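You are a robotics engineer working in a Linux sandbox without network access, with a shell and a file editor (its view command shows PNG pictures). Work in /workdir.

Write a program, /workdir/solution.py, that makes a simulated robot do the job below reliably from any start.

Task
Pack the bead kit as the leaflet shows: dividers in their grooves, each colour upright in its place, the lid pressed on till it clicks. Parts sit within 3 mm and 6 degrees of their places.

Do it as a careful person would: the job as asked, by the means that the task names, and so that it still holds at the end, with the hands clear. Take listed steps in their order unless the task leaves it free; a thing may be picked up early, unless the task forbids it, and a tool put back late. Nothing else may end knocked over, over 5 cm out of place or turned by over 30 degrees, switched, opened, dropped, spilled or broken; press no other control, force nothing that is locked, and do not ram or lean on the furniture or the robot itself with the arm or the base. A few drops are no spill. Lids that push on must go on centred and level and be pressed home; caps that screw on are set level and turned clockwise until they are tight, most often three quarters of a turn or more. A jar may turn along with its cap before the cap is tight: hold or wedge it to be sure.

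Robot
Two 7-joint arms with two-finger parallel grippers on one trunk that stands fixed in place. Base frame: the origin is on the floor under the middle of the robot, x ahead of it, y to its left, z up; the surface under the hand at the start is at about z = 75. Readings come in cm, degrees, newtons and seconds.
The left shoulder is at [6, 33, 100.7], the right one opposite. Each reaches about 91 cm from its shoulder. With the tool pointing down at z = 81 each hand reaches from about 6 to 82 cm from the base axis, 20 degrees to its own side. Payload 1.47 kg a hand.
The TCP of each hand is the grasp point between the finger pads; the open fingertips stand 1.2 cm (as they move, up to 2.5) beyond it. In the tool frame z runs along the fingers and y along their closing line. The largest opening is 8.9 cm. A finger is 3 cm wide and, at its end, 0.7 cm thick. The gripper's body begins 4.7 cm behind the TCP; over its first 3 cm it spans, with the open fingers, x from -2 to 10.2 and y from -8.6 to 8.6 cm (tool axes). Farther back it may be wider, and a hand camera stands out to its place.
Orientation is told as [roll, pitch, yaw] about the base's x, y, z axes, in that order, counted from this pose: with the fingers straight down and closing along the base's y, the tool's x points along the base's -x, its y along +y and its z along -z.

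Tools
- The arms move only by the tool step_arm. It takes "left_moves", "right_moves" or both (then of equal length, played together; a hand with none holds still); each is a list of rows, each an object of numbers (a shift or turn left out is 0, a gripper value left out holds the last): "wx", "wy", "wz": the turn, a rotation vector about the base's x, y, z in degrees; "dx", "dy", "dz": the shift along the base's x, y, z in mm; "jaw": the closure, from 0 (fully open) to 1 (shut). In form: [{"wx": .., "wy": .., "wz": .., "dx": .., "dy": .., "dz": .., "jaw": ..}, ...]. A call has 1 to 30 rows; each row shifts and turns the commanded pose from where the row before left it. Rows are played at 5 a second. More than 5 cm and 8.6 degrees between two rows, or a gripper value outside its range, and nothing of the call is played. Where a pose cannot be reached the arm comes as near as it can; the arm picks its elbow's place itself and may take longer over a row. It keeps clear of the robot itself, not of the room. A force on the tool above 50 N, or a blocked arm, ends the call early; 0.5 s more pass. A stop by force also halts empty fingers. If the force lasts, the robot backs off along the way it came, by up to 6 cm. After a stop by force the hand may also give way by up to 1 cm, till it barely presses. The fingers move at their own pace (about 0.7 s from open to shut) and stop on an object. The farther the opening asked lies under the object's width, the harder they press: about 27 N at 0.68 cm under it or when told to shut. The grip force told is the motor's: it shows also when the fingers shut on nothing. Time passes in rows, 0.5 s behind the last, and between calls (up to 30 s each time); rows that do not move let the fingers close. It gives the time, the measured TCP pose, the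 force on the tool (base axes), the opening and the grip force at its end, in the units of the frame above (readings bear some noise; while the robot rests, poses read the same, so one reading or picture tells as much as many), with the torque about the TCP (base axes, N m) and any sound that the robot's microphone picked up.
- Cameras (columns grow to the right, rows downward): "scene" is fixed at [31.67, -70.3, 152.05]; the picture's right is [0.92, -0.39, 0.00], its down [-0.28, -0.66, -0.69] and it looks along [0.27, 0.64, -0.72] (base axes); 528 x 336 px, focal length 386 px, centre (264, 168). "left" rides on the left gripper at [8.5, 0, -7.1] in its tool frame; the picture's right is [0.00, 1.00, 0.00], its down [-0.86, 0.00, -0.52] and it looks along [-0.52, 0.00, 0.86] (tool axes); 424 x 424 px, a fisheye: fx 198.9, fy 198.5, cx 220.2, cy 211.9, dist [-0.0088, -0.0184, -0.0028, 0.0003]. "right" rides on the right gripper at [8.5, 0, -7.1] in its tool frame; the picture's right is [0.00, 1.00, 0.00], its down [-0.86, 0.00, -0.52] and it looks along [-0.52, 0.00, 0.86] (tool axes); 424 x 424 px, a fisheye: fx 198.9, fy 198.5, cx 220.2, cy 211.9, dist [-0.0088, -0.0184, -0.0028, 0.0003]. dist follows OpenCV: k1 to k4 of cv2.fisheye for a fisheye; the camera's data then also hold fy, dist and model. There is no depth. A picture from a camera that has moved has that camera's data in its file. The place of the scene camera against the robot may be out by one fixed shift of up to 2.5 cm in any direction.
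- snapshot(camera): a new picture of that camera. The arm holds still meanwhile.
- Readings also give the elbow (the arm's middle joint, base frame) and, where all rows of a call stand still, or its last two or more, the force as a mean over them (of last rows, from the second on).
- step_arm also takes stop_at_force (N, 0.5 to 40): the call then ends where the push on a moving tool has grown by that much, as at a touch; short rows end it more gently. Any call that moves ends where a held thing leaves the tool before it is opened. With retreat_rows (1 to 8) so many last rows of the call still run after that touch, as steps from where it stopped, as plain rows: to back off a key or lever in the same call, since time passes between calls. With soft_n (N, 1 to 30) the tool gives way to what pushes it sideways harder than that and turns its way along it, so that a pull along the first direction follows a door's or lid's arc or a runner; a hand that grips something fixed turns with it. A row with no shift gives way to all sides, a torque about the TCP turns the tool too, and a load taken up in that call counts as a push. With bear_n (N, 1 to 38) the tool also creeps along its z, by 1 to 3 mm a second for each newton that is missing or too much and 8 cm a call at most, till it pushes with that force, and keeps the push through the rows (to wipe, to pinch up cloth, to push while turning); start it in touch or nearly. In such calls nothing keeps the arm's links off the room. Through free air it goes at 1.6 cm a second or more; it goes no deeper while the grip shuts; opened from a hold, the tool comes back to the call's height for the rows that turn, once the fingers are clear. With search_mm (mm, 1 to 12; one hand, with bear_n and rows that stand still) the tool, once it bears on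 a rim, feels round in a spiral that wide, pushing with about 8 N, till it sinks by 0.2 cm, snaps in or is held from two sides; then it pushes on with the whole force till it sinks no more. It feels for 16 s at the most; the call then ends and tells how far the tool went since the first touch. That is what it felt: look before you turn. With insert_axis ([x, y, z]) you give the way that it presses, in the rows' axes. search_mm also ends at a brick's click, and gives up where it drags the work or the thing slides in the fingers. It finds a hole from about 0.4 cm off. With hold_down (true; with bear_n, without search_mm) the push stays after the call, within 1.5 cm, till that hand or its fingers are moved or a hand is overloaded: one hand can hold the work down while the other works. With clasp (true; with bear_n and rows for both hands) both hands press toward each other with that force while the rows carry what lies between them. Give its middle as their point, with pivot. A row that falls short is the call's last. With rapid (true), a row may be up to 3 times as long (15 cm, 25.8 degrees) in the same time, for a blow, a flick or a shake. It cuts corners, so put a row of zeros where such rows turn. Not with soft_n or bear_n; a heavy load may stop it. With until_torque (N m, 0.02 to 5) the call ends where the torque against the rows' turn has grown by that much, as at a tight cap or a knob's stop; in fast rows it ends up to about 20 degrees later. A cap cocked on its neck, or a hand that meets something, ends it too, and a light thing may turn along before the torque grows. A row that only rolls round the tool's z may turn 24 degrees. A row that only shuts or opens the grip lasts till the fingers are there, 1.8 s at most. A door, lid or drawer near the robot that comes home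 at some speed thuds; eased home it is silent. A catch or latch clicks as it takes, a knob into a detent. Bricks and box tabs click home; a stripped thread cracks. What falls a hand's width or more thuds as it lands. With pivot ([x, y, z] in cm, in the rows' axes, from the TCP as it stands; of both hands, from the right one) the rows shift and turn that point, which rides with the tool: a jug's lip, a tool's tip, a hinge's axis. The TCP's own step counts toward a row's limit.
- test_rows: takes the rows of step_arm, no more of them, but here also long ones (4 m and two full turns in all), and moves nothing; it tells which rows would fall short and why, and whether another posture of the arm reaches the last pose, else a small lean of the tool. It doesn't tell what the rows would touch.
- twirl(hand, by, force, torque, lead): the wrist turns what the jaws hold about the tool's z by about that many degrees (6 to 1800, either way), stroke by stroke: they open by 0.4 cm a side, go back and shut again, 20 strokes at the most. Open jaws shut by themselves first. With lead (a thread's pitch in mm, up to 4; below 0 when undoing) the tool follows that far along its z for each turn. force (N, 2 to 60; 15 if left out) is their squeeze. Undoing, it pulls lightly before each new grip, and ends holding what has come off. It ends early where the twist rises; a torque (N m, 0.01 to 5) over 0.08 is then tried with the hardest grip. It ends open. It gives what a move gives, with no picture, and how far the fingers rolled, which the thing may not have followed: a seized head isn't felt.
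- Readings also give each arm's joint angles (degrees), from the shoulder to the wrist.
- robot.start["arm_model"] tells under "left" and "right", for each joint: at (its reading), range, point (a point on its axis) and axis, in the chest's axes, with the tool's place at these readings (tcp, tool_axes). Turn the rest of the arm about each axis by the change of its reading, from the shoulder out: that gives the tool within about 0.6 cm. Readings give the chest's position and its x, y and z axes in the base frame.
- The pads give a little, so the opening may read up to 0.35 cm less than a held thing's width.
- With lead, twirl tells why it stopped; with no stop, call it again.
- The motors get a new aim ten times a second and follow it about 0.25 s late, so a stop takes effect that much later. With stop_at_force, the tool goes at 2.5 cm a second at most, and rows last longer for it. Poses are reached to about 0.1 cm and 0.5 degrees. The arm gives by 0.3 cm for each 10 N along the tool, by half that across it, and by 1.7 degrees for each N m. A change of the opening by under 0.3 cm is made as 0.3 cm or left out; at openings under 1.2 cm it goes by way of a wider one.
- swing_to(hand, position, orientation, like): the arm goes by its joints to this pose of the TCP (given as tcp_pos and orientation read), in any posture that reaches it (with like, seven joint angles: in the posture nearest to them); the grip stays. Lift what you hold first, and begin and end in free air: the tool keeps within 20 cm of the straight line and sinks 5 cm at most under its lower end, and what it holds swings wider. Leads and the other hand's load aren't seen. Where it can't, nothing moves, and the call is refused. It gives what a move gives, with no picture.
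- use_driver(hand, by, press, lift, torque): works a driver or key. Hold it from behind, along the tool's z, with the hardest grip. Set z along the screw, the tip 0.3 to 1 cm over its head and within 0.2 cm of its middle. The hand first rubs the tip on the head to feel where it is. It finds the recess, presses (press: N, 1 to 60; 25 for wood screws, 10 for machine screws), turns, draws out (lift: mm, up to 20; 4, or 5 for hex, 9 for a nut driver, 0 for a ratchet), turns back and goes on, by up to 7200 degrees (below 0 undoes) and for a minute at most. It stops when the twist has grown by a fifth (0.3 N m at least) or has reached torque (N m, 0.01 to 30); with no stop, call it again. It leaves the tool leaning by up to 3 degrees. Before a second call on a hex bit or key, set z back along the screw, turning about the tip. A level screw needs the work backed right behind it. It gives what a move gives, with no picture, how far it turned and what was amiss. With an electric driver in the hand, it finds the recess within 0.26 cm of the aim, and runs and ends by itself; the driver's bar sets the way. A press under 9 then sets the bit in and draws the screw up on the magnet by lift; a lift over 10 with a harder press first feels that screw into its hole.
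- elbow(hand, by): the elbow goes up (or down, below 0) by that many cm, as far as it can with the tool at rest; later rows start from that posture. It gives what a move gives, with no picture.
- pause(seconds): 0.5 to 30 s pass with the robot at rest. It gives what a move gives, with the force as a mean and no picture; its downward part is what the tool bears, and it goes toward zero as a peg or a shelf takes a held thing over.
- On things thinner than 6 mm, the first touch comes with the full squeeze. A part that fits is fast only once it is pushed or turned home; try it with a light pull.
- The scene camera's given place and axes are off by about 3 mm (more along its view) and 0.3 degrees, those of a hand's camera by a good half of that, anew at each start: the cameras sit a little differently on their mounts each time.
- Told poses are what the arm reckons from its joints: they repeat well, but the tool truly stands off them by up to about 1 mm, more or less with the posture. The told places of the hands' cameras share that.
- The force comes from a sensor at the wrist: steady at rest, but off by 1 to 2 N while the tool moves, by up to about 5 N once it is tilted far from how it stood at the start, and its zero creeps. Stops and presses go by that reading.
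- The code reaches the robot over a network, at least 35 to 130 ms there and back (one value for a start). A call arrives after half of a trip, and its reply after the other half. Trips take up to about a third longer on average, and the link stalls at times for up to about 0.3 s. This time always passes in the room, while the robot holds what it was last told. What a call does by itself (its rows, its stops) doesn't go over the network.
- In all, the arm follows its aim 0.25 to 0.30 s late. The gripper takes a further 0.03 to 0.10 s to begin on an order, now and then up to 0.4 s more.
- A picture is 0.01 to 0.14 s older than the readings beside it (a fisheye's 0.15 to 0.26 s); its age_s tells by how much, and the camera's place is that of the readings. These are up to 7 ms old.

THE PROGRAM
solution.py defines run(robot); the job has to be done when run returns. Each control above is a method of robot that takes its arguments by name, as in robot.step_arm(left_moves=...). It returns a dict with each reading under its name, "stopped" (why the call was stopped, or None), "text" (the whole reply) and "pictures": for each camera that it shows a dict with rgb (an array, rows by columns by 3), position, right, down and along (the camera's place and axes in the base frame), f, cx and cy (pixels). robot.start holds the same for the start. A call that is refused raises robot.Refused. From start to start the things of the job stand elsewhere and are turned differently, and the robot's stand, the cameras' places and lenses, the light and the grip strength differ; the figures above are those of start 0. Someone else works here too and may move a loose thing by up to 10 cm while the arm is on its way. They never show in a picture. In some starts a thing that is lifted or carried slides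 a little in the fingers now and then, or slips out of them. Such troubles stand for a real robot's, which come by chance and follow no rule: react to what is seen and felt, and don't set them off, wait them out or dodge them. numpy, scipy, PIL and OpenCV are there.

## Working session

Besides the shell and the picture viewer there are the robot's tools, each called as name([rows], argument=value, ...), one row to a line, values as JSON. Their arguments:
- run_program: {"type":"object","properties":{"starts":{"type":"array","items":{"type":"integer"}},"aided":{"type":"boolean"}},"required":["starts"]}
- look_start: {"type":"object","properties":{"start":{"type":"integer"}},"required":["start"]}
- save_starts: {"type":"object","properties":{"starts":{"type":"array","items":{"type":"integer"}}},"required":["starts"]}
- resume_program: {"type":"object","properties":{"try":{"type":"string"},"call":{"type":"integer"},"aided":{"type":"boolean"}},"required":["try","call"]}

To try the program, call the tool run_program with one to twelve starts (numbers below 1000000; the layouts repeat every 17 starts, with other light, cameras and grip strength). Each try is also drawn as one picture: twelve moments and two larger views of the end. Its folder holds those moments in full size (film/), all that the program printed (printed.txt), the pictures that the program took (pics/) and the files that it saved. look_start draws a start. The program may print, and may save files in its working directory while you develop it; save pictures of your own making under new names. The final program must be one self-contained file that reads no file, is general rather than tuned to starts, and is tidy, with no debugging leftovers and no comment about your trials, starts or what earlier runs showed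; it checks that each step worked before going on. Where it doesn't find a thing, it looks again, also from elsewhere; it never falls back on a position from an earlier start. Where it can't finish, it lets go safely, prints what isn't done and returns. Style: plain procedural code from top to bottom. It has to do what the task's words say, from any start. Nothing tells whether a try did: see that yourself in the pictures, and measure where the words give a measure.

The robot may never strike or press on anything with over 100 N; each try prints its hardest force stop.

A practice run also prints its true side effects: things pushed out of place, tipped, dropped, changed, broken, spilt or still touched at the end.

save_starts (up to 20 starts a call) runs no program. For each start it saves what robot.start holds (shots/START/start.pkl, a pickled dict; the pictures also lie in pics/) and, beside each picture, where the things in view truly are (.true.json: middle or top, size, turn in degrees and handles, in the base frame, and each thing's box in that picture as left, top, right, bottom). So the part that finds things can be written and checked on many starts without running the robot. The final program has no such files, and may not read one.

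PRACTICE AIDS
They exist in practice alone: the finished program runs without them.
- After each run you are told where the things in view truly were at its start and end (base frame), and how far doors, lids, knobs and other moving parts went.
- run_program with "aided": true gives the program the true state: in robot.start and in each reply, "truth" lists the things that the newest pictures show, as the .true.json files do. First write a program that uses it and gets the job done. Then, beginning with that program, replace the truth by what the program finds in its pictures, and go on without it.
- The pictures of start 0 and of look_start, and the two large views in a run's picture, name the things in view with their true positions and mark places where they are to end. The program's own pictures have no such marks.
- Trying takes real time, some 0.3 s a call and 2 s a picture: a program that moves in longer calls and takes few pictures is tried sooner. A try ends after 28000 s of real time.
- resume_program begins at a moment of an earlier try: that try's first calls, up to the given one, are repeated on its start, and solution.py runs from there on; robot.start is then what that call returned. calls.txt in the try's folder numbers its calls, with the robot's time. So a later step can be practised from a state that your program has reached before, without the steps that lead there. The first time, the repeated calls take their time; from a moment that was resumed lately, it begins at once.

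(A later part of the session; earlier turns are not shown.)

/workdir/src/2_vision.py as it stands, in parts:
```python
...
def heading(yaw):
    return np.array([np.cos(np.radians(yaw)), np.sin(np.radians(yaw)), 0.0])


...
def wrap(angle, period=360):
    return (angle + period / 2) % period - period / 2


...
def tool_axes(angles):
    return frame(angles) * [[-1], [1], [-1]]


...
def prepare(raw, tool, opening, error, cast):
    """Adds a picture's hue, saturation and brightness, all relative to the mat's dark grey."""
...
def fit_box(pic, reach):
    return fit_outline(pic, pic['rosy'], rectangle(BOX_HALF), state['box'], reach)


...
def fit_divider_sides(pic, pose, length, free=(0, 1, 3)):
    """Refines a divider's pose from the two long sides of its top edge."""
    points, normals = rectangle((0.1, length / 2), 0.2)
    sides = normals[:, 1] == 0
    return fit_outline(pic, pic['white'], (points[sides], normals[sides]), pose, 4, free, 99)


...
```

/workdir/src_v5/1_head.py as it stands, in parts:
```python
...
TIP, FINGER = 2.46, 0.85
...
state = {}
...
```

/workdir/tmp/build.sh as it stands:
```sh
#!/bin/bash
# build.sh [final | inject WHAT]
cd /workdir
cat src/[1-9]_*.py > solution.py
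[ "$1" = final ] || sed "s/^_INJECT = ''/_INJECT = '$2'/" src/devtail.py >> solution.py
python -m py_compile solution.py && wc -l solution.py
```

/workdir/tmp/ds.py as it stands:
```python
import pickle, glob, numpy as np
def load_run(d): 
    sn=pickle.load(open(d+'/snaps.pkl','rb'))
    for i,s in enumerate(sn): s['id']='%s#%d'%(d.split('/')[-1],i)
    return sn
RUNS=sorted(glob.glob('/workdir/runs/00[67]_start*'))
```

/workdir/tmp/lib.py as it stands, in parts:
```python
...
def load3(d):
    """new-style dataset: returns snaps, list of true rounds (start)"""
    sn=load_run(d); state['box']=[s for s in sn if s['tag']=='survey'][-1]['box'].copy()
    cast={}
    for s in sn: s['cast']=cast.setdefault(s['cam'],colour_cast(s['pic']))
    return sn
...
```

```bash
cd /workdir; awk '/>> put_divider \(0/{n++} n>=1' runs/044_start81/log.txt | cut -c1-190 | head -62
```

```text
>> put_divider (0)
  = find_dividers  -> ([63.3  -0.12 78.2   0.05]) 
>> pick_divider ([63.3  -0.12 78.2   0.05], 24.40, [53.85  0.02 78.6   0.05])
  = plan_divider ([63.3  -0.12 78.2 ], 90.05, [53.85  0.02 78.6 ]) -> (right, -89.95, 0, 0.00) 
   90 r [63.36, -0.12, 84.99] [0.0, -0.1, -89.7] F [0.0, 0.4, 0.0] op 1.8 ey -23.81 j3 18.6 j7 -52.9   
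   92 r [63.4, -0.08, 83.12] [0.1, -0.1, -89.8] F [-0.1, 0.3, 0.1] op 1.8 ey -23.7 j3 18.2 j7 -52.6   
  snap 21 right
  = fit_outline  -> ([63.58 -0.09 78.2   0.07], 1.00) 
   93 r [63.55, -0.06, 81.98] [0.1, -0.1, -89.8] F [0.0, 0.3, 0.0] op 1.8 ey -23.59 j3 18.0 j7 -52.5   
   94 r [63.61, -0.13, 81.52] [-0.3, 0.3, -90.3] F [-0.1, 0.1, 0.2] op 1.8 ey -23.7 j3 18.1 j7 -52.4   
   95 r [63.53, -0.09, 81.18] [0.1, 0.0, -89.8] F [-0.4, 0.2, 0.1] op 1.8 ey -23.6 j3 17.9 j7 -52.4   
   97 r [63.57, -0.06, 79.67] [0.1, 0.0, -89.8] F [0.0, 0.4, 0.2] op 1.8 ey -23.4 j3 17.6 j7 -52.2   
   98 r [63.52, -0.06, 79.67] [0.0, 0.0, -89.8] F [-2.4, 1.3, 1.2] op 0.23 ey -23.51 j3 17.7 j7 -52.4   
   100 r [63.6, -0.16, 85.03] [0.2, 0.0, -89.8] F [-0.3, 0.6, 0.1] op 0.23 ey -23.8 j3 18.4 j7 -53.0   
   102 r [53.84, 0.02, 84.98] [0.1, 0.0, -89.8] F [0.0, 0.2, 0.0] op 0.23 ey -25.83 j3 21.3 j7 -47.2   
  snap 22 right
     TRUTH long divider [53.9, 0.1, 82.5] -90.0 0
  = fit_outline  -> ([54.13 -0.02 79.8   0.08], 1.00) 
>> feel_in (right, [ 54.13  -0.05  80.11   0.     0.   -89.92], 3.60, 0.50)
   103 r [54.11, 0.01, 84.47] [0.1, 0.0, -89.8] F [-0.2, 0.4, 0.2] op 0.23 ey -25.7 j3 21.0 j7 -47.2   
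   104 r [54.16, -0.04, 84.08] [0.1, 0.0, -89.8] F [0.0, 0.3, -0.2] op 0.23 ey -25.7 j3 20.9 j7 -47.2   
   105 r [54.13, -0.09, 83.69] [0.1, -0.1, -90.4] F [-0.1, 0.3, 0.0] op 0.23 ey -25.59 j3 20.7 j7 -46.6   
   107 r [54.2, -0.03, 82.09] [0.2, 0.3, -90.3] F [0.0, 0.3, 0.2] op 0.23 ey -25.41 j3 20.4 j7 -46.4  TOUCH 
>> wiggle (right, [ 54.13  -0.05  80.11   0.     0.   -89.92], 0.12)
   114 r [54.1, -0.07, 82.03] [-0.2, 0.4, -90.3] F [-0.3, -0.3, 2.5] op 0.23 ey -25.5 j3 20.6 j7 -46.6   
   115 r [54.13, -0.12, 81.49] [0.0, 0.0, -90.3] F [-0.1, 0.2, 0.4] op 0.23 ey -25.3 j3 20.2 j7 -46.2  TOUCH 
>> wiggle (right, [ 54.13  -0.05  80.11   0.     0.   -89.92], 0.20)
   121 r [54.09, -0.01, 81.32] [-0.2, 0.3, -90.2] F [-0.4, -0.3, 1.9] op 0.23 ey -25.3 j3 20.4 j7 -46.4   
   122 r [54.08, 0.0, 81.35] [-0.2, 0.1, -90.1] F [-0.7, 0.2, 0.6] op 0.23 ey -25.3 j3 20.3 j7 -46.3  TOUCH 
>> wiggle (right, [ 54.13  -0.05  80.11   0.     0.   -89.92], 0.20)
   128 r [54.14, -0.06, 81.24] [-0.1, 0.2, -90.4] F [-0.8, 0.6, 3.0] op 0.23 ey -25.3 j3 20.3 j7 -46.1   
   130 r [54.11, -0.09, 81.17] [-0.4, -0.2, -90.4] F [0.2, 0.6, -0.1] op 0.23 ey -25.18 j3 20.2 j7 -46.1  TOUCH 
>> wiggle (right, [ 54.13  -0.05  80.11   0.     0.   -89.92], 0.30)
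   136 r [54.09, -0.02, 80.84] [-0.2, -0.7, -90.0] F [-3.6, -0.6, 3.1] op 0.23 ey -25.11 j3 19.9 j7 -45.9   
   137 r [54.08, -0.07, 80.81] [-0.1, -0.4, -89.9] F [-1.9, -0.7, 0.4] op 0.23 ey -25.2 j3 20.0 j7 -46.1  TOUCH 
!! SETBACK in put_divider the divider does not go into its grooves
>> let_go (right)
   138 r [54.21, -0.09, 85.03] [-0.2, 0.0, -90.1] F [-0.2, 0.1, 0.1] op 0.23 ey -25.81 j3 21.3 j7 -47.4   
   140 r [63.64, -0.07, 84.93] [-0.1, 0.3, -90.1] F [-0.1, 0.1, -0.1] op 0.23 ey -23.79 j3 18.6 j7 -53.0   
   141 r [63.58, -0.04, 82.62] [-0.1, 0.4, -90.1] F [-0.1, 0.3, -0.1] op 0.23 ey -23.8 j3 18.3 j7 -52.7   
>> feel_in (right, [ 63.52  -0.06  79.71   0.     0.   -89.8 ], 1.50, 0.40, 1.50)
   142 r [63.57, -0.07, 81.96] [0.3, 0.1, -89.6] F [-0.1, 0.1, -0.2] op 0.23 ey -23.7 j3 18.1 j7 -52.7   
   143 r [63.52, -0.02, 81.55] [-0.1, -0.3, -90.1] F [0.2, 0.3, 0.0] op 0.23 ey -23.5 j3 17.8 j7 -52.1   
   144 r [63.42, -0.13, 81.16] [0.2, 0.1, -89.6] F [-0.1, 0.3, 0.0] op 0.23 ey -23.71 j3 18.0 j7 -52.6   
   146 r [63.47, -0.08, 80.4] [0.2, 0.1, -89.6] F [-0.3, 0.1, 0.1] op 0.23 ey -23.62 j3 17.9 j7 -52.5  TOUCH 
>> wiggle (right, [ 63.52  -0.06  79.71   0.     0.   -89.8 ], 0.12)
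   152 r [63.53, -0.11, 80.3] [-0.1, -0.2, -89.9] F [0.0, 0.2, 2.6] op 0.23 ey -23.48 j3 17.7 j7 -52.3   
   153 r [63.5, -0.08, 79.99] [-0.1, -0.4, -89.9] F [-0.4, 0.2, -0.7] op 0.23 ey -23.41 j3 17.5 j7 -52.1  TOUCH 
   155 r [63.54, -0.12, 80.0] [-0.1, 0.3, -89.9] F [0.0, 0.2, 0.0] op 0.99 ey -23.61 j3 17.9 j7 -52.6   
   156 r [63.51, -0.07, 85.97] [-0.1, 0.3, -89.9] F [-0.2, 0.2, -0.1] op 0.99 ey -23.91 j3 18.8 j7 -53.3   
>> put_divider (0)
>> divider_is_home (0)
   160 r [54.15, -0.04, 85.96] [-0.1, 0.4, 0.3] F [-0.1, 0.4, 0.1] op 5.48 ey -28.69 j3 38.4 j7 -130.8   
  snap 23 right
  = fit_outline  -> ([53.96  0.01 79.8   0.04], 1.00) 
  = fit_outline  -> ([53.48  0.01 78.6  -0.05], 0.06) 
>> recover_divider (0)
>> survey (right, 0)
   162 r [54.19, -8.13, 91.94] [-0.1, 0.4, 0.2] F [-0.2, 0.3, 0.1] op 5.48 ey -31.91 j3 42.0 j7 -142.1   
   163 r [54.12, -7.97, 92.07] [0.3, 0.0, 0.3] F [0.2, 0.3, -0.3] op 5.48 ey -27.31 j3 3.4 j7 -152.3 swing_to  
   164 r [54.08, -8.01, 91.98] [0.2, 0.0, 0.3] F [0.2, 0.1, 0.1] op 5.48 ey -27.29 j3 3.5 j7 -152.2 pause  
   166 r [49.97, -3.99, 92.96] [-0.4, -0.1, -1.6] F [0.0, 0.3, -0.1] op 0.0 ey -27.01 j3 5.7 j7 -143.6   
```

View /workdir/runs/044_start76/film.png

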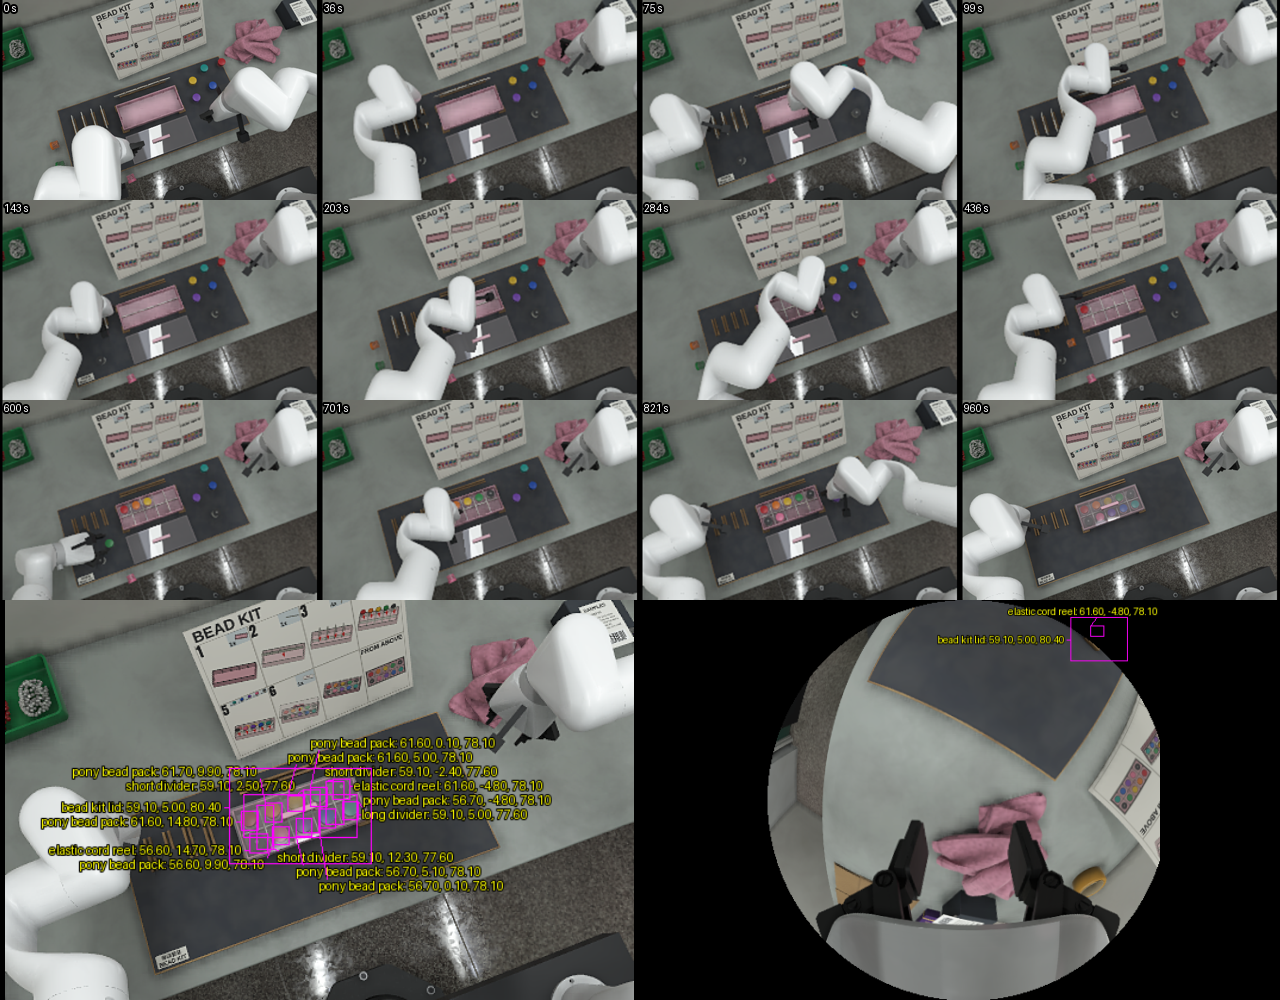

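```bash
cd /workdir; for s in 74 75 76 77 78 79 80 81; do echo $s; grep 'fit_camera' runs/044_start$s/log.txt | cut -c1-200; done; awk '/>> calibrate \(right/{n++} n>=1' runs/044_start81/log.txt | cut -c1-190 | head -32; cat tmp/t64.py; cat tmp/lib.py
```

```text
74
  = fit_camera ((pic4, pic5, pic6)) -> ([-0.11 -0.17  0.04  0.06  0.19  0.01  0.26], 1.00) 
  = fit_camera ((pic13, pic14, pic15)) -> ([ 0.18 -0.12 -0.16  0.19  0.07  0.18  0.25], 1.00) 
75
  = fit_camera ((pic4, pic5, pic6)) -> ([-0.15  0.2   0.19 -0.13 -0.28  0.2   0.13], 1.00) 
  = fit_camera ((pic13, pic14, pic15)) -> ([-0.05  0.45  0.43  0.06 -0.24  0.02  0.22], 1.00) 
76
  = fit_camera ((pic4, pic5, pic6)) -> ([-0.    0.09 -0.21 -0.28 -0.17  0.36  0.16], 1.00) 
  = fit_camera ((pic13, pic14, pic15)) -> ([-0.03  0.01  0.05  0.03  0.07  0.19  0.36], 1.00) 
77
  = fit_camera ((pic4, pic5, pic6)) -> ([ 0.01 -0.03  0.23 -0.06  0.09  0.18  0.42], 1.00) 
  = fit_camera ((pic13, pic14, pic15)) -> ([ 0.09 -0.07  0.31  0.21  0.01 -0.08  0.26], 1.00) 
78
  = fit_camera ((pic4, pic5, pic6)) -> ([-0.03 -0.24 -0.05  0.02 -0.22 -0.18  0.22], 1.00) 
  = fit_camera ((pic13, pic14, pic15)) -> ([ 0.12  0.19 -0.19  0.22 -0.15  0.01  0.36], 1.00) 
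79
  = fit_camera ((pic4, pic5, pic6)) -> ([ 0.18 -0.04  0.02  0.19 -0.15 -0.23  0.53], 1.00) 
  = fit_camera ((pic13, pic14, pic15)) -> ([ 0.06  0.29 -0.18  0.06 -0.25 -0.04  0.25], 1.00) 
80
  = fit_camera ((pic4, pic5, pic6)) -> ([ 0.08  0.07  0.43  0.3  -0.02  0.13  0.52], 1.00) 
  = fit_camera ((pic13, pic14, pic15)) -> ([ 0.1   0.15 -0.16  0.04 -0.02  0.13  0.2 ], 1.00) 
81
  = fit_camera ((pic4, pic5, pic6)) -> ([ 0.05  0.06  0.03 -0.23 -0.08 -0.05  0.46], 1.00) 
  = fit_camera ((pic13, pic14, pic15)) -> ([ 0.12  0.09 -0.47 -0.07 -0.11 -0.24  0.35], 1.00) 
>> calibrate (right)
   49 l [58.06, 34.96, 93.94] [-0.2, -0.1, 59.6] F [-0.1, -0.1, -0.3] op 0.0 ey 32.01 j3 -17.1 j7 -125.3   
   50 r [58.01, -34.96, 94.08] [0.0, 0.0, -60.2] F [0.0, 0.3, -0.2] op 8.87 ey -30.1 j3 -35.2 j7 -128.1   
   51 r [58.03, -35.04, 93.99] [-0.1, -0.3, -60.2] F [-0.2, 0.4, 0.0] op 8.87 ey -33.4 j3 0.1 j7 -121.8 swing_to  
   52 r [58.03, -35.01, 93.98] [-0.1, -0.2, -60.2] F [-0.2, 0.4, 0.2] op 8.87 ey -33.4 j3 -0.1 j7 -121.8 pause  
   56 r [50.93, -1.95, 90.24] [-0.1, 0.3, 0.0] F [0.0, 0.5, -0.1] op 0.0 ey -27.1 j3 19.9 j7 -140.3   
   57 r [50.94, -1.97, 90.24] [0.0, 0.3, 0.0] F [-0.1, 0.3, 0.0] op 0.0 ey -27.12 j3 19.8 j7 -140.3 pause  
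  snap 12 right
  = fit_outline  -> ([53.57  0.   79.8   0.43], 0.50) 
   58 r [51.61, -4.01, 84.96] [0.0, 0.2, 0.5] F [0.0, 0.4, 0.0] op 0.0 ey -27.2 j3 18.8 j7 -142.0   
   60 r [51.6, -4.04, 83.27] [0.0, 0.2, 0.5] F [-0.3, 0.4, 0.3] op 0.0 ey -27.02 j3 18.5 j7 -141.5   
   64 r [51.58, -3.97, 79.02] [0.0, 0.2, 0.5] F [-0.3, 0.4, 0.3] op 0.0 ey -26.4 j3 17.5 j7 -139.8  TOUCH 
   65 r [51.56, -4.0, 84.95] [0.0, 0.2, 0.5] F [-0.2, 0.4, 0.0] op 0.0 ey -27.39 j3 19.6 j7 -141.6   
   66 r [50.56, -0.11, 86.26] [0.0, 0.2, 0.5] F [-0.1, 0.2, 0.2] op 0.0 ey -26.21 j3 20.8 j7 -137.3   
   67 r [50.56, -0.11, 86.27] [0.0, 0.2, 0.5] F [-0.2, 0.2, 0.1] op 0.0 ey -26.21 j3 20.8 j7 -137.3 pause  
  snap 13 right
   69 r [50.65, -11.09, 86.21] [0.1, 0.1, 0.5] F [-0.2, 0.5, 0.0] op 0.0 ey -29.81 j3 19.5 j7 -150.2   
   70 r [50.66, -11.07, 86.21] [0.1, 0.1, 0.5] F [-0.2, 0.3, 0.1] op 0.0 ey -29.81 j3 19.5 j7 -150.2 pause  
  snap 14 right
   72 r [50.61, -4.07, 94.2] [0.1, 0.1, 0.5] F [-0.1, 0.4, -0.1] op 0.0 ey -28.5 j3 22.7 j7 -143.4   
   74 r [50.6, -4.07, 94.2] [0.1, 0.1, 0.5] F [0.0, 0.4, -0.1] op 0.0 ey -28.5 j3 22.7 j7 -143.4 pause  
  snap 15 right
  = fit_outline  -> ([53.56 -0.11 79.8   0.5 ], 0.00) 
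  = fit_camera ((pic13, pic14, pic15)) -> ([ 0.12  0.09 -0.47 -0.07 -0.11 -0.24  0.35], 1.00) 
  = fit_outline  -> ([53.85  0.02 79.8   0.05], 1.00) 
>> survey (right)
   75 r [49.83, -4.03, 93.0] [0.1, 0.0, -1.3] F [-0.2, 0.1, 0.0] op 0.0 ey -28.5 j3 22.6 j7 -141.2   
  snap 16 right
   78 r [57.93, -20.1, 92.92] [0.1, 0.0, -21.0] F [-0.1, 0.1, 0.2] op 0.0 ey -31.49 j3 13.8 j7 -142.4   
  snap 17 right
   80 r [43.92, -20.02, 92.98] [0.0, 0.2, -15.8] F [-0.1, 0.4, 0.2] op 0.0 ey -31.6 j3 15.6 j7 -148.3   
  snap 18 right
from lib import *
import time
np.set_printoptions(suppress=True, linewidth=200, precision=2)
for d in sorted(glob.glob('/workdir/runs/038_start*')):
    sn=load_run(d); X,Y,_=[t for s in sn for t in s['truth'] if 'long' in t['name']][0]['centre']
    for hand in SIDE:
        state['box']=np.array([X-9.5,Y,RIM,0]); cast=colour_cast([s for s in sn if s['cam']==hand][0]['pic'])
        ss=[s for s in sn if s['cam']==hand and s['tag'] in('calibrate','multi')][1:]
        lift={'25right':.28,'62left':.23}.get(d[-2:]+hand,0)*UP
        pics=[]
        for s in ss:
            tool=np.r_[s['pos'],s['ori']]; tool[:3]=s['pic']['position']+lift-s['mount']@tool_axes(tool[3:])
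            pics.append(prepare(dict(s['pic'],position=s['pic']['position']+lift),tool,s['op'],np.zeros(7),cast))
        state['box']=fit_box(pics[0],16)[0]; t=time.time()
        e,q=fit_camera(pics[:3]); t=time.time()-t
        pv=np.array([np.r_[(lambda f:np.r_[f[0][[0,1,3]]-[X-9.5,Y,0],f[1]])(fit_box(corrected(p,e),12))] for p in pics])
        print(d[-2:],hand[0],e,'%.2f %.1fs'%(q,t),pv.mean(0),pv.std(0))
import sys; sys.path.insert(0,'/workdir/tmp')
import warnings; warnings.filterwarnings('ignore')
exec(open('/workdir/src/1_head.py').read()+open('/workdir/src/2_vision.py').read())
from ds import load_run, RUNS
from cam import save
import pickle
def P(s,offset=np.zeros(3)): return prepare(s['pic'],np.r_[s['pos'],s['ori']],s['op'],offset)
def setbox(sn):
    X,Y,_=[t for t in sn[0]['truth'] if 'long' in t['name']][0]['centre']; state['box']=np.array([X-9.5,Y,RIM,0]); return X,Y
def sheet(ims,cols,f='/workdir/tmp/a.png'):
    ims=[np.dstack([i]*3) if i.ndim==2 else i for i in ims]
    H=max(i.shape[0] for i in ims);W=max(i.shape[1] for i in ims)
    ims=[cv2.copyMakeBorder(np.uint8(i),0,H-i.shape[0],0,W-i.shape[1],0) for i in ims]
    while len(ims)%cols: ims.append(np.zeros_like(ims[0]))
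    save(f,np.vstack([np.hstack(ims[i:i+cols]) for i in range(0,len(ims),cols)]))
def label(im,t):
    im=np.ascontiguousarray(im); cv2.putText(im,t,(2,12),0,0.42,(255,255,0),1); return im
def load2(d):
    """dataset with the TCP taken from the camera's place, and per-hand offsets"""
    sn=load_run(d); setbox(sn); mount={}
    for s in sn[:3]:
        if s['cam']!='scene': mount[s['cam']]=tool_axes(s['ori'])@(np.array(s['pic']['position'])-s['pos'])
    for s in sn:
        if s['cam']!='scene': s['pos']=np.array(s['pic']['position'])-mount[s['cam']]@tool_axes(s['ori'])
    off={}
    for h in SIDE:
        o=[camera_offset(P(s)) for s in sn if s['cam']==h and s['tag'] in('long over','short over') and s['op']>.1 and abs(s['ori'][1])<3]
        o=[v for v in o if v is not None]
        off[h]=np.median(o,0) if o else None; off[h+'all']=o
    return sn,off
import glob
def load3(d):
    """new-style dataset: returns snaps, list of true rounds (start)"""
    sn=load_run(d); state['box']=[s for s in sn if s['tag']=='survey'][-1]['box'].copy()
    cast={}
    for s in sn: s['cast']=cast.setdefault(s['cam'],colour_cast(s['pic']))
    return sn
def Q(s): 
    lift=s.get('lift',np.zeros(3))
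    return prepare(dict(s['pic'],position=s['pic']['position']+lift),np.r_[s['pos']+lift,s['ori']],s['op'],np.r_[s['off'],np.zeros(7)][:7],s['cast'])
def true_rounds(sn):
    T={}
    for s in sn:
        for t in s['truth']:
            if 'pack' in t['name'] or 'reel' in t['name']: T[tuple(t['centre'])]=t
    return list(T.values())
SURVEYS=['/workdir/runs/'+x for x in '019_start1 012_start2 010_start3 011_start4 015_start5 019_start6 019_start7 015_start8 012_start11 019_start12 010_start13 010_start14 010_start15 010_start16'.split()]
```

```bash
cd /workdir; cat > tmp/t70.py <<'X'
from lib import *
np.set_printoptions(suppress=True, linewidth=200, precision=2)
for d in sorted(glob.glob('/workdir/runs/044_start*')+glob.glob('/workdir/runs/039_start*')):
    sn=load3(d); out=[]
    for i,s in enumerate(sn):
        if s['tag']=='pick_divider' and 0.1<s['op']<0.5:
            state['box']=s['box'].copy()
            tool=np.r_[s['pos']+s['lift'],s['ori']]; tool[:3]=s['pic']['position']+s['lift']-s['mount']@tool_axes(tool[3:])
            pic=prepare(dict(s['pic'],position=s['pic']['position']+s['lift']),tool,s['op'],s['off'],s['cast'])
            if abs(tool[4])>3: continue
            long=abs(wrap(tool[5],180))>45
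            top=tool[:3]+(TIP-0.97)*tool_axes(tool[3:])[2]+heading(tool[5])*(5 if long else 3.3)
            p,q=fit_divider_sides(pic,np.r_[top,tool[5]+90],7 if long else 3.2,(0,1,3))
            lat=(p[:3]-top)@heading(tool[5]+90)
            b=fit_box(pic,8)[0]
            out.append('%s%s lat %.2f yaw %.1f q%.1f'%(s['cam'][0],'L' if long else 's',lat,wrap(p[3]-tool[5]-90,180),q))
    print(d[-2:],' | '.join(out))
X
cd tmp; python t70.py
```

```text
25 lL lat 0.00 yaw 0.0 q0.0 | ls lat 0.00 yaw 0.0 q0.0 | ls lat 0.00 yaw 0.0 q0.0 | ls lat 0.00 yaw 0.0 q0.0 | ls lat 0.00 yaw 0.0 q0.0
38 rL lat 0.00 yaw 0.0 q0.0 | ls lat 0.00 yaw 0.0 q0.0 | ls lat 0.00 yaw 0.0 q0.0 | ls lat 0.00 yaw 0.0 q0.0 | ls lat 0.00 yaw 0.0 q0.0
58 rL lat 0.00 yaw 0.0 q0.0 | ls lat 0.00 yaw 0.0 q0.0 | ls lat 0.00 yaw 0.0 q0.0 | ls lat 0.00 yaw 0.0 q0.0 | ls lat 0.00 yaw 0.0 q0.0
62 ls lat 0.00 yaw 0.0 q0.0 | ls lat 0.00 yaw 0.0 q0.0 | ls lat 0.00 yaw 0.0 q0.0 | ls lat 0.00 yaw 0.0 q0.0
68 ls lat 0.00 yaw 0.0 q0.0
73 lL lat 0.00 yaw 0.0 q0.0 | ls lat 0.00 yaw 0.0 q0.0 | ls lat 0.00 yaw 0.0 q0.0 | ls lat 0.00 yaw 0.0 q0.0 | ls lat 0.00 yaw 0.0 q0.0
74 lL lat 0.00 yaw 0.0 q0.0 | ls lat 0.00 yaw 0.0 q0.0 | ls lat 0.00 yaw 0.0 q0.0 | ls lat 0.00 yaw 0.0 q0.0 | ls lat 0.00 yaw 0.0 q0.0
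75 rL lat 0.00 yaw 0.0 q0.0 | ls lat 0.00 yaw 0.0 q0.0 | ls lat 0.00 yaw 0.0 q0.0 | ls lat 0.00 yaw 0.0 q0.0 | ls lat 0.00 yaw 0.0 q0.0
76 lL lat 0.00 yaw 0.0 q0.0 | ls lat 0.00 yaw 0.0 q0.0 | ls lat 0.00 yaw 0.0 q0.0 | ls lat 0.00 yaw 0.0 q0.0 | ls lat 0.00 yaw 0.0 q0.0
77 rL lat 0.00 yaw 0.0 q0.0 | ls lat 0.00 yaw 0.0 q0.0 | ls lat 0.00 yaw 0.0 q0.0 | ls lat 0.00 yaw 0.0 q0.0 | ls lat 0.00 yaw 0.0 q0.0
78 rL lat 0.00 yaw 0.0 q0.0 | ls lat 0.00 yaw 0.0 q0.0 | ls lat 0.00 yaw 0.0 q0.0 | ls lat 0.00 yaw 0.0 q0.0 | ls lat 0.00 yaw 0.0 q0.0
79 ls lat 0.00 yaw 0.0 q0.0 | ls lat 0.00 yaw 0.0 q0.0 | ls lat 0.00 yaw 0.0 q0.0 | ls lat 0.00 yaw 0.0 q0.0
80 ls lat 0.00 yaw 0.0 q0.0
81 rL lat 0.00 yaw 0.0 q0.0 | lL lat 0.00 yaw 0.0 q0.0 | ls lat 0.00 yaw 0.0 q0.0 | ls lat 0.00 yaw 0.0 q0.0 | ls lat 0.00 yaw 0.0 q0.0 | ls lat 0.00 yaw 0.0 q0.0
```

```bash
cd /workdir; python tmp/show.py 044_start81 tmp/a.png 1.5 2 13 22 2>&1 | tail -2; cat tmp/show.py
```

```text
import sys; sys.path.insert(0,'/workdir/tmp')
from ds import *; from cam import *
# usage: show.py run out scale cols idx...
sn=load_run('/workdir/runs/'+sys.argv[1]); sc=float(sys.argv[3]); cols=int(sys.argv[4])
ims=[]
for i in sys.argv[5:]:
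    s=sn[int(i)]; im=cv2.resize(s['pic']['rgb'],None,fx=sc,fy=sc,interpolation=cv2.INTER_CUBIC)
    cv2.putText(im,'%s %s %s'%(i,s['tag'],s['cam']),(2,14),0,0.5,(255,255,0),1); ims.append(im)
H=max(i.shape[0] for i in ims);W=max(i.shape[1] for i in ims)
ims=[cv2.copyMakeBorder(i,0,H-i.shape[0],0,W-i.shape[1],0) for i in ims]
while len(ims)%cols: ims.append(np.zeros_like(ims[0]))
save(sys.argv[2],np.vstack([np.hstack(ims[i:i+cols]) for i in range(0,len(ims),cols)]))
```

View /workdir/tmp/a.png

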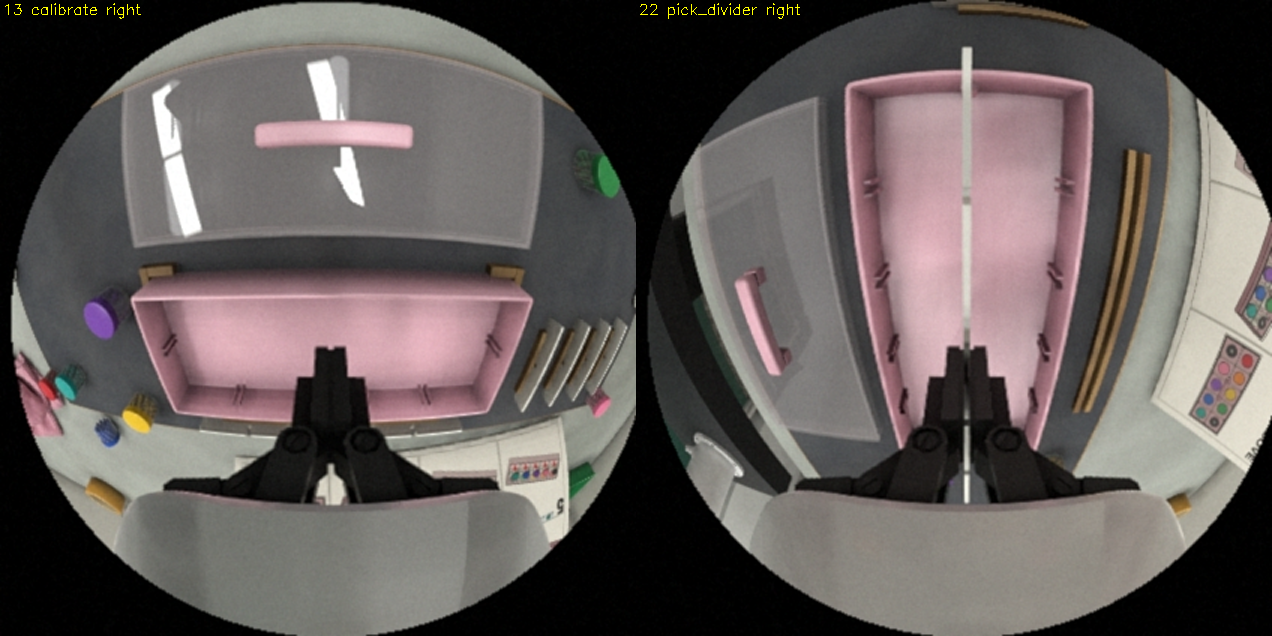

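```bash
cd /workdir/tmp; sed -i "s/+heading(tool\[5\])\*(5 if long else 3.3)/-heading(tool[5])*(6.5 if long else 3.3)/; s/7 if long else 3.2/10 if long else 3.2/" t70.py; python t70.py
```

```text
25 lL lat -0.01 yaw -0.1 q0.9 | ls lat -0.01 yaw 0.4 q1.0 | ls lat -0.02 yaw -0.6 q0.9 | ls lat -0.01 yaw 0.2 q0.9 | ls lat -0.01 yaw -0.5 q1.0
38 rL lat 0.03 yaw -0.5 q0.7 | ls lat -0.01 yaw -0.6 q0.9 | ls lat -0.01 yaw -2.1 q0.6 | ls lat -0.01 yaw -0.9 q1.0 | ls lat -0.01 yaw -0.4 q1.0
58 rL lat -0.00 yaw 0.1 q0.8 | ls lat 0.01 yaw 0.6 q1.0 | ls lat 0.00 yaw 1.2 q0.9 | ls lat 0.00 yaw 0.7 q0.9 | ls lat -0.00 yaw 0.5 q1.0
62 ls lat -0.01 yaw 0.5 q1.0 | ls lat -0.01 yaw 0.4 q1.0 | ls lat -0.01 yaw 0.3 q1.0 | ls lat -0.02 yaw -0.3 q0.9
68 ls lat 0.01 yaw -0.5 q1.0
73 lL lat 0.00 yaw -0.2 q0.9 | ls lat 0.01 yaw 0.6 q0.9 | ls lat -0.01 yaw -0.6 q0.9 | ls lat 0.00 yaw 0.6 q1.0 | ls lat -0.01 yaw -0.8 q0.9
74 lL lat -0.01 yaw -0.2 q0.9 | ls lat -0.01 yaw 0.0 q0.9 | ls lat -0.02 yaw -1.0 q0.9 | ls lat -0.00 yaw -0.1 q1.0 | ls lat 0.01 yaw 0.0 q1.0
75 rL lat 0.04 yaw 0.4 q0.7 | ls lat -0.00 yaw -0.4 q0.9 | ls lat -0.00 yaw -0.2 q0.8 | ls lat -0.01 yaw -1.7 q0.9 | ls lat -0.01 yaw -1.6 q0.9
76 lL lat -0.02 yaw 0.0 q0.9 | ls lat -0.01 yaw -0.5 q1.0 | ls lat -0.01 yaw -0.3 q1.0 | ls lat -0.01 yaw -0.2 q1.0 | ls lat -0.02 yaw -0.4 q1.0
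77 rL lat 0.04 yaw -0.1 q0.9 | ls lat 0.01 yaw -0.5 q0.9 | ls lat 0.03 yaw 0.2 q1.0 | ls lat 0.01 yaw -0.2 q0.9 | ls lat 0.02 yaw 0.0 q1.0
78 rL lat 0.03 yaw -0.1 q0.6 | ls lat 0.00 yaw -0.2 q0.9 | ls lat 0.00 yaw -0.2 q0.9 | ls lat 0.01 yaw -0.6 q0.9 | ls lat 0.00 yaw -0.8 q0.9
79 ls lat 0.00 yaw -0.3 q1.0 | ls lat 0.00 yaw -0.7 q1.0 | ls lat 0.01 yaw -1.1 q0.9 | ls lat 0.00 yaw -1.0 q1.0
80 ls lat -0.00 yaw 0.1 q1.0
81 rL lat 0.03 yaw -0.5 q0.6 | lL lat 0.03 yaw -0.1 q0.6 | ls lat 0.00 yaw -0.3 q1.0 | ls lat 0.00 yaw -0.7 q0.9 | ls lat -0.01 yaw -2.3 q0.8 | ls lat 0.01 yaw 0.0 q1.0
```

```bash
cd /workdir; n=$(grep -n 'SETBACK in grasp_round' runs/044_start75/log.txt | head -1 | cut -d: -f1); sed -n "$((n-24)),$((n+12))p" runs/044_start75/log.txt | cut -c1-200; tail -n +$n runs/044_start75/log.txt | grep TRUTH | head -5
```

```text
  = fit_outline  -> ([51.45  0.17 79.6   0.  ], 1.00) 
  = fit_top (pic85, purple, [51.45  0.16 78.1 ]) -> ([51.45  0.17 78.1 ], 1.00) 
  = fit_round 1 {kind=purple centre=[51.51  0.14 78.1 ] tilt=0 yaw=14.53 gain=11.56 quality=1.36}
>> put_round (8)
>> pick_round (right, {kind=blue centre=[ 61.76 -33.37  77.7 ] tilt=0 yaw=15.58 gain=11.55 quality=0.84})
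  = plan_grasp  -> ([ 61.76 -33.37  80.76   0.     0.   -40.01], 4.60, 0.70) 
   762 r [68.37, -24.32, 85.94] [0.3, 0.2, -40.1] F [-0.2, -0.1, 0.6] op 4.63 ey -32.4 j3 12.1 j7 -127.5   
  snap 86 right
   764 r [61.71, -33.39, 84.93] [0.3, 0.2, -40.0] F [0.2, -0.1, 0.5] op 4.63 ey -35.2 j3 11.8 j7 -136.6   
   765 r [61.75, -33.36, 84.94] [0.3, 0.2, -40.0] F [0.0, 0.0, 0.4] op 4.63 ey -35.2 j3 11.8 j7 -136.5   
  snap 87 right
  = fit_round 2 {kind=blue centre=[ 61.76 -33.41  77.7 ] tilt=0 yaw=28.93 gain=18.79 quality=0.92}
  = fit_round 1 {kind=blue centre=[ 61.82 -33.45  77.7 ] tilt=0 yaw=13.31 gain=13.28 quality=0.97}
  = plan_grasp  -> ([ 61.76 -33.41  80.76   0.     0.   -40.01], 4.60, 0.70) 
>> grasp_round (right, {kind=blue centre=[ 61.76 -33.41  77.7 ] tilt=0 yaw=28.93 gain=18.79 quality=0.92})
  = plan_grasp  -> ([ 61.76 -33.41  80.76   0.     0.   -40.01], 4.60, 0.70) 
   767 r [61.75, -33.36, 84.95] [0.3, 0.2, -40.0] F [0.0, 0.0, 0.6] op 4.63 ey -35.2 j3 11.8 j7 -136.5   
   768 r [61.77, -33.36, 84.54] [0.3, 0.2, -40.0] F [0.0, 0.0, 0.5] op 4.63 ey -35.2 j3 11.8 j7 -136.4   
>> feel_in (right, [ 61.76 -33.41  80.76   0.     0.   -40.01], 1.30, 0.55, 0)
   770 r [61.71, -33.42, 82.81] [-0.2, -0.4, -40.0] F [-0.3, 0.1, 0.7] op 4.63 ey -35.21 j3 11.3 j7 -135.5   
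   771 r [61.73, -33.41, 82.42] [-0.2, 0.1, -40.0] F [-0.1, -0.1, 0.5] op 4.63 ey -35.31 j3 11.4 j7 -135.7   
   772 r [61.76, -33.42, 81.99] [0.3, 0.2, -40.0] F [0.0, 0.0, 0.3] op 4.63 ey -35.41 j3 11.5 j7 -136.0   
   774 r [61.76, -33.42, 80.72] [0.2, 0.2, -40.0] F [0.0, 0.1, 0.5] op 4.63 ey -35.5 j3 11.3 j7 -135.8   
   775 r [61.77, -33.42, 80.75] [0.2, 0.2, -40.0] F [0.0, 0.0, 0.4] op 0.0 ey -35.5 j3 11.3 j7 -135.8   
!! SETBACK in grasp_round the fingers missed it
!! SETBACK in pick_round the fingers missed it
!! SETBACK in put_round the fingers missed it
>> let_go (right)
   776 r [61.77, -33.43, 80.74] [0.2, 0.2, -40.0] F [0.0, 0.1, 0.4] op 0.79 ey -35.5 j3 11.3 j7 -135.8   
   778 r [61.84, -33.43, 85.94] [0.3, 0.2, -40.0] F [0.1, -0.3, 0.2] op 0.79 ey -35.19 j3 12.3 j7 -136.6   
>> put_round (8)
>> centre_in_cell (8, 0.12)
   781 r [51.43, -4.74, 85.96] [0.1, 0.1, -0.1] F [-0.1, -0.2, 0.3] op 5.44 ey -28.49 j3 25.6 j7 -140.2   
  snap 88 right
     TRUTH pony bead pack [62.6, -27.9, 77.7] -156.0 0
  = fit_outline  -> ([53.97  0.18 79.8   0.21], 1.00) 
  = fit_outline  -> ([48.07 -8.16 79.6   0.  ], 0.06) 
     TRUTH pony bead pack [62.6, -27.9, 77.7] -156.0 0
     TRUTH pony bead pack [51.4, -4.9, 82.5] -126.0 0
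     TRUTH short divider [54.0, -2.3, 77.6] 0.0 0
     TRUTH pony bead pack [51.7, -4.8, 78.1] -126.0 0
     TRUTH pony bead pack [51.5, -4.8, 78.1] -126.0 0
```

```bash
cd /workdir; tmp/build.sh inject round
```

```text
1682 solution.py
```

run_program(starts=[82,83,84,85], aided=true)

```text
start 82: the program ran to its end; ended at 2408 s after 1441 calls; force stops 0; side effects: none; picture: runs/045_start82/film.png
truly, at the start (base frame, cm): long divider middle [63.5, -5.0, 77.2], turned -90.0 degrees; short divider middle [57.0, 13.5, 77.2], turned 0.0 degrees; short divider middle [57.0, 17.5, 77.2], turned 0.0 degrees; short divider middle [57.0, 21.5, 77.2], turned 0.0 degrees; short divider middle [57.0, 25.5, 77.2], turned 0.0 degrees; pony bead pack middle [49.6, -36.3, 77.7], turned 159.0 degrees; pony bead pack middle [31.2, 26.1, 76.6], turned 92.0 degrees; pony bead pack middle [54.3, -21.8, 77.7], turned -164.0 degrees; pony bead pack middle [40.2, 14.3, 77.7], turned 18.0 degrees; elastic cord reel middle [59.5, -38.0, 77.7], turned -87.0 degrees; elastic cord reel middle [48.2, 32.7, 77.0], turned -58.0 degrees; pony bead pack middle [42.4, 23.4, 77.7], turned 173.0 degrees; pony bead pack middle [43.8, -21.4, 77.7], turned -146.0 degrees; pony bead pack middle [42.0, -31.6, 77.7], turned -127.0 degrees; pony bead pack middle [62.5, -32.5, 77.7], turned 88.0 degrees; bead kit lid middle [40.8, -5.0, 78.0], turned -90.0 degrees
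truly, at the end (base frame, cm): long divider middle [54.1, -5.0, 77.6], turned -90.0 degrees; short divider middle [54.1, 2.4, 77.6], turned 0.0 degrees; short divider middle [54.1, -2.5, 77.6], turned 0.0 degrees; short divider middle [54.1, -7.4, 77.6], turned 0.0 degrees; short divider middle [54.1, -12.3, 77.6], turned 0.0 degrees; pony bead pack middle [56.6, 4.8, 78.1], turned -135.0 degrees; pony bead pack middle [56.5, 0.0, 78.1], turned 47.0 degrees; pony bead pack middle [56.6, -4.9, 78.1], turned -142.0 degrees; pony bead pack middle [56.6, -9.9, 78.1], turned -169.0 degrees; elastic cord reel middle [56.6, -14.8, 78.1], turned -57.0 degrees; elastic cord reel middle [51.6, 4.9, 78.1], turned -72.0 degrees; pony bead pack middle [51.6, -0.1, 78.1], turned 159.0 degrees; pony bead pack middle [51.6, -4.9, 78.1], turned -36.0 degrees; pony bead pack middle [51.6, -9.8, 78.1], turned 33.0 degrees; pony bead pack middle [51.6, -14.8, 78.1], turned 101.0 degrees; bead kit lid middle [54.1, -5.0, 80.4], turned -90.0 degrees
cell 1 (red): injected drop.
cell 2 (orange): injected drop.
cell 3 (yellow): injected drop.
cell 4 (green): injected drop.
cell 5 (reel): injected drop.
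cell 6 (reel): injected drop.
cell 7 (pink): injected drop.
cell 8 (purple): injected drop.
cell 9 (blue): injected drop.
cell 10 (teal): injected drop.
The kit is packed and its lid has clicked.
elbow 41.3 time 2408 pics 278 lift 0.02 0.08

start 83: the program ran to its end; ended at 2305 s after 1350 calls; force stops 0; side effects: none; picture: runs/045_start83/film.png
truly, at the start (base frame, cm): long divider middle [68.5, 0.0, 77.2], turned -90.0 degrees; short divider middle [62.0, 18.5, 77.2], turned 0.0 degrees; short divider middle [62.0, 22.5, 77.2], turned 0.0 degrees; short divider middle [62.0, 26.5, 77.2], turned 0.0 degrees; short divider middle [62.0, 30.5, 77.2], turned 0.0 degrees; pony bead pack middle [43.5, -24.7, 77.7], turned 130.0 degrees; pony bead pack middle [37.8, 26.3, 77.0], turned 66.0 degrees; pony bead pack middle [62.7, -15.9, 77.7], turned -172.0 degrees; pony bead pack middle [58.6, 37.7, 76.5], turned 79.0 degrees; elastic cord reel middle [59.9, -23.5, 77.7], turned -72.0 degrees; elastic cord reel middle [37.8, 17.3, 77.0], turned -140.0 degrees; pony bead pack middle [48.8, 19.5, 77.7], turned 38.0 degrees; pony bead pack middle [42.8, -19.0, 77.7], turned 17.0 degrees; pony bead pack middle [54.6, -34.3, 77.7], turned 45.0 degrees; pony bead pack middle [74.0, -26.2, 76.5], turned 106.0 degrees; bead kit lid middle [45.8, 0.0, 78.0], turned -90.0 degrees
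truly, at the end (base frame, cm): long divider middle [59.1, -0.1, 77.6], turned -90.0 degrees; short divider middle [59.1, 7.3, 77.6], turned 0.0 degrees; short divider middle [59.1, 2.4, 77.6], turned 0.0 degrees; short divider middle [59.1, -2.5, 77.6], turned 0.0 degrees; short divider middle [59.1, -7.4, 77.6], turned 0.0 degrees; pony bead pack middle [61.5, 9.8, 78.1], turned 112.0 degrees; pony bead pack middle [61.5, 4.9, 78.1], turned 125.0 degrees; pony bead pack middle [61.6, 0.0, 78.1], turned -177.0 degrees; pony bead pack middle [61.6, -4.9, 78.1], turned 40.0 degrees; elastic cord reel middle [61.6, -9.8, 78.1], turned -126.0 degrees; elastic cord reel middle [56.6, 9.8, 78.1], turned -168.0 degrees; pony bead pack middle [56.6, 5.0, 78.1], turned 11.0 degrees; pony bead pack middle [56.6, 0.1, 78.1], turned 180.0 degrees; pony bead pack middle [56.6, -4.9, 78.1], turned 113.0 degrees; pony bead pack middle [56.7, -9.9, 78.1], turned 150.0 degrees; bead kit lid middle [59.1, -0.1, 80.4], turned -90.0 degrees
cell 1 (red): injected drop.
cell 2 (orange): injected drop.
cell 3 (yellow): injected drop.
cell 4 (green): injected drop.
cell 5 (reel): injected drop.
cell 6 (reel): injected drop.
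cell 7 (pink): injected drop.
cell 8 (purple): injected drop.
cell 9 (blue): injected drop.
cell 10 (teal): it is not where it was.
cell 10 (teal): injected drop.
The kit is packed and its lid has clicked.
elbow 37.2 time 2305 pics 276 lift 0.02 0.08

start 84: the program ran to its end; ended at 1940 s after 1156 calls; force stops 0; side effects: none; picture: runs/045_start84/film.png
truly, at the start (base frame, cm): long divider middle [63.5, 0.0, 77.2], turned -90.0 degrees; short divider middle [57.0, 18.5, 77.2], turned 0.0 degrees; short divider middle [57.0, 22.5, 77.2], turned 0.0 degrees; short divider middle [57.0, 26.5, 77.2], turned 0.0 degrees; short divider middle [57.0, 30.5, 77.2], turned 0.0 degrees; pony bead pack middle [60.5, -35.5, 77.7], turned 127.0 degrees; pony bead pack middle [42.1, 34.7, 77.7], turned 60.0 degrees; pony bead pack middle [46.4, -19.3, 77.7], turned -177.0 degrees; pony bead pack middle [38.8, 23.7, 77.7], turned -68.0 degrees; elastic cord reel middle [44.5, -35.6, 77.7], turned 79.0 degrees; elastic cord reel middle [35.9, 18.1, 77.7], turned 93.0 degrees; pony bead pack middle [36.5, 29.8, 77.7], turned 81.0 degrees; pony bead pack middle [37.2, -19.8, 77.7], turned -51.0 degrees; pony bead pack middle [45.4, -28.8, 77.7], turned -137.0 degrees; pony bead pack middle [70.2, -24.7, 76.6], turned 83.0 degrees; bead kit lid middle [40.8, 0.0, 78.0], turned -90.0 degrees
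truly, at the end (base frame, cm): long divider middle [54.1, -0.1, 77.6], turned -90.0 degrees; short divider middle [54.1, 7.3, 77.6], turned 0.0 degrees; short divider middle [54.1, 2.4, 77.6], turned 0.0 degrees; short divider middle [54.1, -2.5, 77.6], turned 0.0 degrees; short divider middle [54.1, -7.4, 77.6], turned 0.0 degrees; pony bead pack middle [56.6, 9.8, 78.1], turned 159.0 degrees; pony bead pack middle [56.6, 4.9, 78.1], turned -26.0 degrees; pony bead pack middle [56.5, 0.1, 78.1], turned -158.0 degrees; pony bead pack middle [56.7, -5.0, 78.1], turned -83.0 degrees; elastic cord reel middle [56.5, -9.9, 78.1], turned -56.0 degrees; elastic cord reel middle [51.6, 9.8, 78.1], turned 139.0 degrees; pony bead pack middle [51.5, 4.9, 78.1], turned 45.0 degrees; pony bead pack middle [51.6, -0.1, 78.1], turned -40.0 degrees; pony bead pack middle [51.6, -5.0, 78.1], turned -103.0 degrees; pony bead pack middle [51.6, -9.9, 78.1], turned -164.0 degrees; bead kit lid middle [54.1, -0.1, 80.4], turned -90.0 degrees
cell 1 (red): injected drop.
cell 2 (orange): injected drop.
cell 3 (yellow): injected drop.
cell 4 (green): injected drop.
cell 4 (green): it is not where it was.
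cell 4 (green): it is not where it was.
cell 4 (green): it is not where it was.
cell 5 (reel): injected drop.
cell 6 (reel): injected drop.
cell 7 (pink): injected drop.
cell 8 (purple): injected drop.
cell 9 (blue): injected drop.
cell 10 (teal): injected drop.
The kit is packed and its lid has clicked.
elbow 35.4 time 1940 pics 247 lift 0.01 0.05

start 85: the program ran to its end; ended at 526 s after 376 calls; force stops 0; side effects: none; picture: runs/045_start85/film.png
truly, at the start (base frame, cm): long divider middle [73.5, -10.0, 77.2], turned -90.0 degrees; short divider middle [67.0, 8.5, 77.2], turned 0.0 degrees; short divider middle [67.0, 12.5, 77.2], turned 0.0 degrees; short divider middle [67.0, 16.5, 77.2], turned 0.0 degrees; short divider middle [67.0, 20.5, 77.2], turned 0.0 degrees; pony bead pack middle [50.7, -33.2, 77.7], turned 13.0 degrees; pony bead pack middle [56.4, 25.3, 77.7], turned 141.0 degrees; pony bead pack middle [73.8, -25.7, 77.7], turned 146.0 degrees; pony bead pack middle [64.9, 27.6, 76.5], turned 128.0 degrees; elastic cord reel middle [52.5, -40.6, 77.7], turned 134.0 degrees; elastic cord reel middle [56.1, 13.7, 77.7], turned -167.0 degrees; pony bead pack middle [45.9, 20.1, 77.7], turned -163.0 degrees; pony bead pack middle [48.9, -26.4, 77.7], turned -17.0 degrees; pony bead pack middle [59.4, -32.9, 77.7], turned -128.0 degrees; pony bead pack middle [71.2, -33.1, 77.7], turned -84.0 degrees; bead kit lid middle [50.8, -10.0, 78.0], turned -90.0 degrees
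truly, at the end (base frame, cm): long divider middle [63.9, -9.8, 77.6], turned -90.0 degrees; short divider middle [63.9, -2.5, 77.6], turned 0.0 degrees; short divider middle [67.0, 12.5, 77.2], turned 0.0 degrees; short divider middle [67.0, 16.5, 77.2], turned 0.0 degrees; short divider middle [67.0, 20.5, 77.2], turned 0.0 degrees; pony bead pack middle [50.7, -33.2, 77.7], turned 13.0 degrees; pony bead pack middle [56.4, 25.3, 77.7], turned 141.0 degrees; pony bead pack middle [73.8, -25.7, 77.7], turned 146.0 degrees; pony bead pack middle [64.9, 27.6, 76.5], turned 128.0 degrees; elastic cord reel middle [52.5, -40.6, 77.7], turned 134.0 degrees; elastic cord reel middle [56.1, 13.7, 77.7], turned -167.0 degrees; pony bead pack middle [45.9, 20.1, 77.7], turned -163.0 degrees; pony bead pack middle [48.9, -26.4, 77.7], turned -17.0 degrees; pony bead pack middle [59.4, -32.9, 77.7], turned -128.0 degrees; pony bead pack middle [71.2, -33.1, 77.7], turned -84.0 degrees; bead kit lid middle [50.8, -10.0, 78.0], turned -90.0 degrees
short divider 2: the fingers missed it.
short divider 2: the fingers missed it.
short divider 2: the fingers missed it.
short divider 2: the fingers missed it.
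short divider 2: the fingers missed it.
short divider 2: the fingers missed it.
short divider 2: the fingers missed it.
Not done: short divider 2 and the 23 steps after it.
elbow 42.5 time 526 pics 107 lift 0.02 0.02
```

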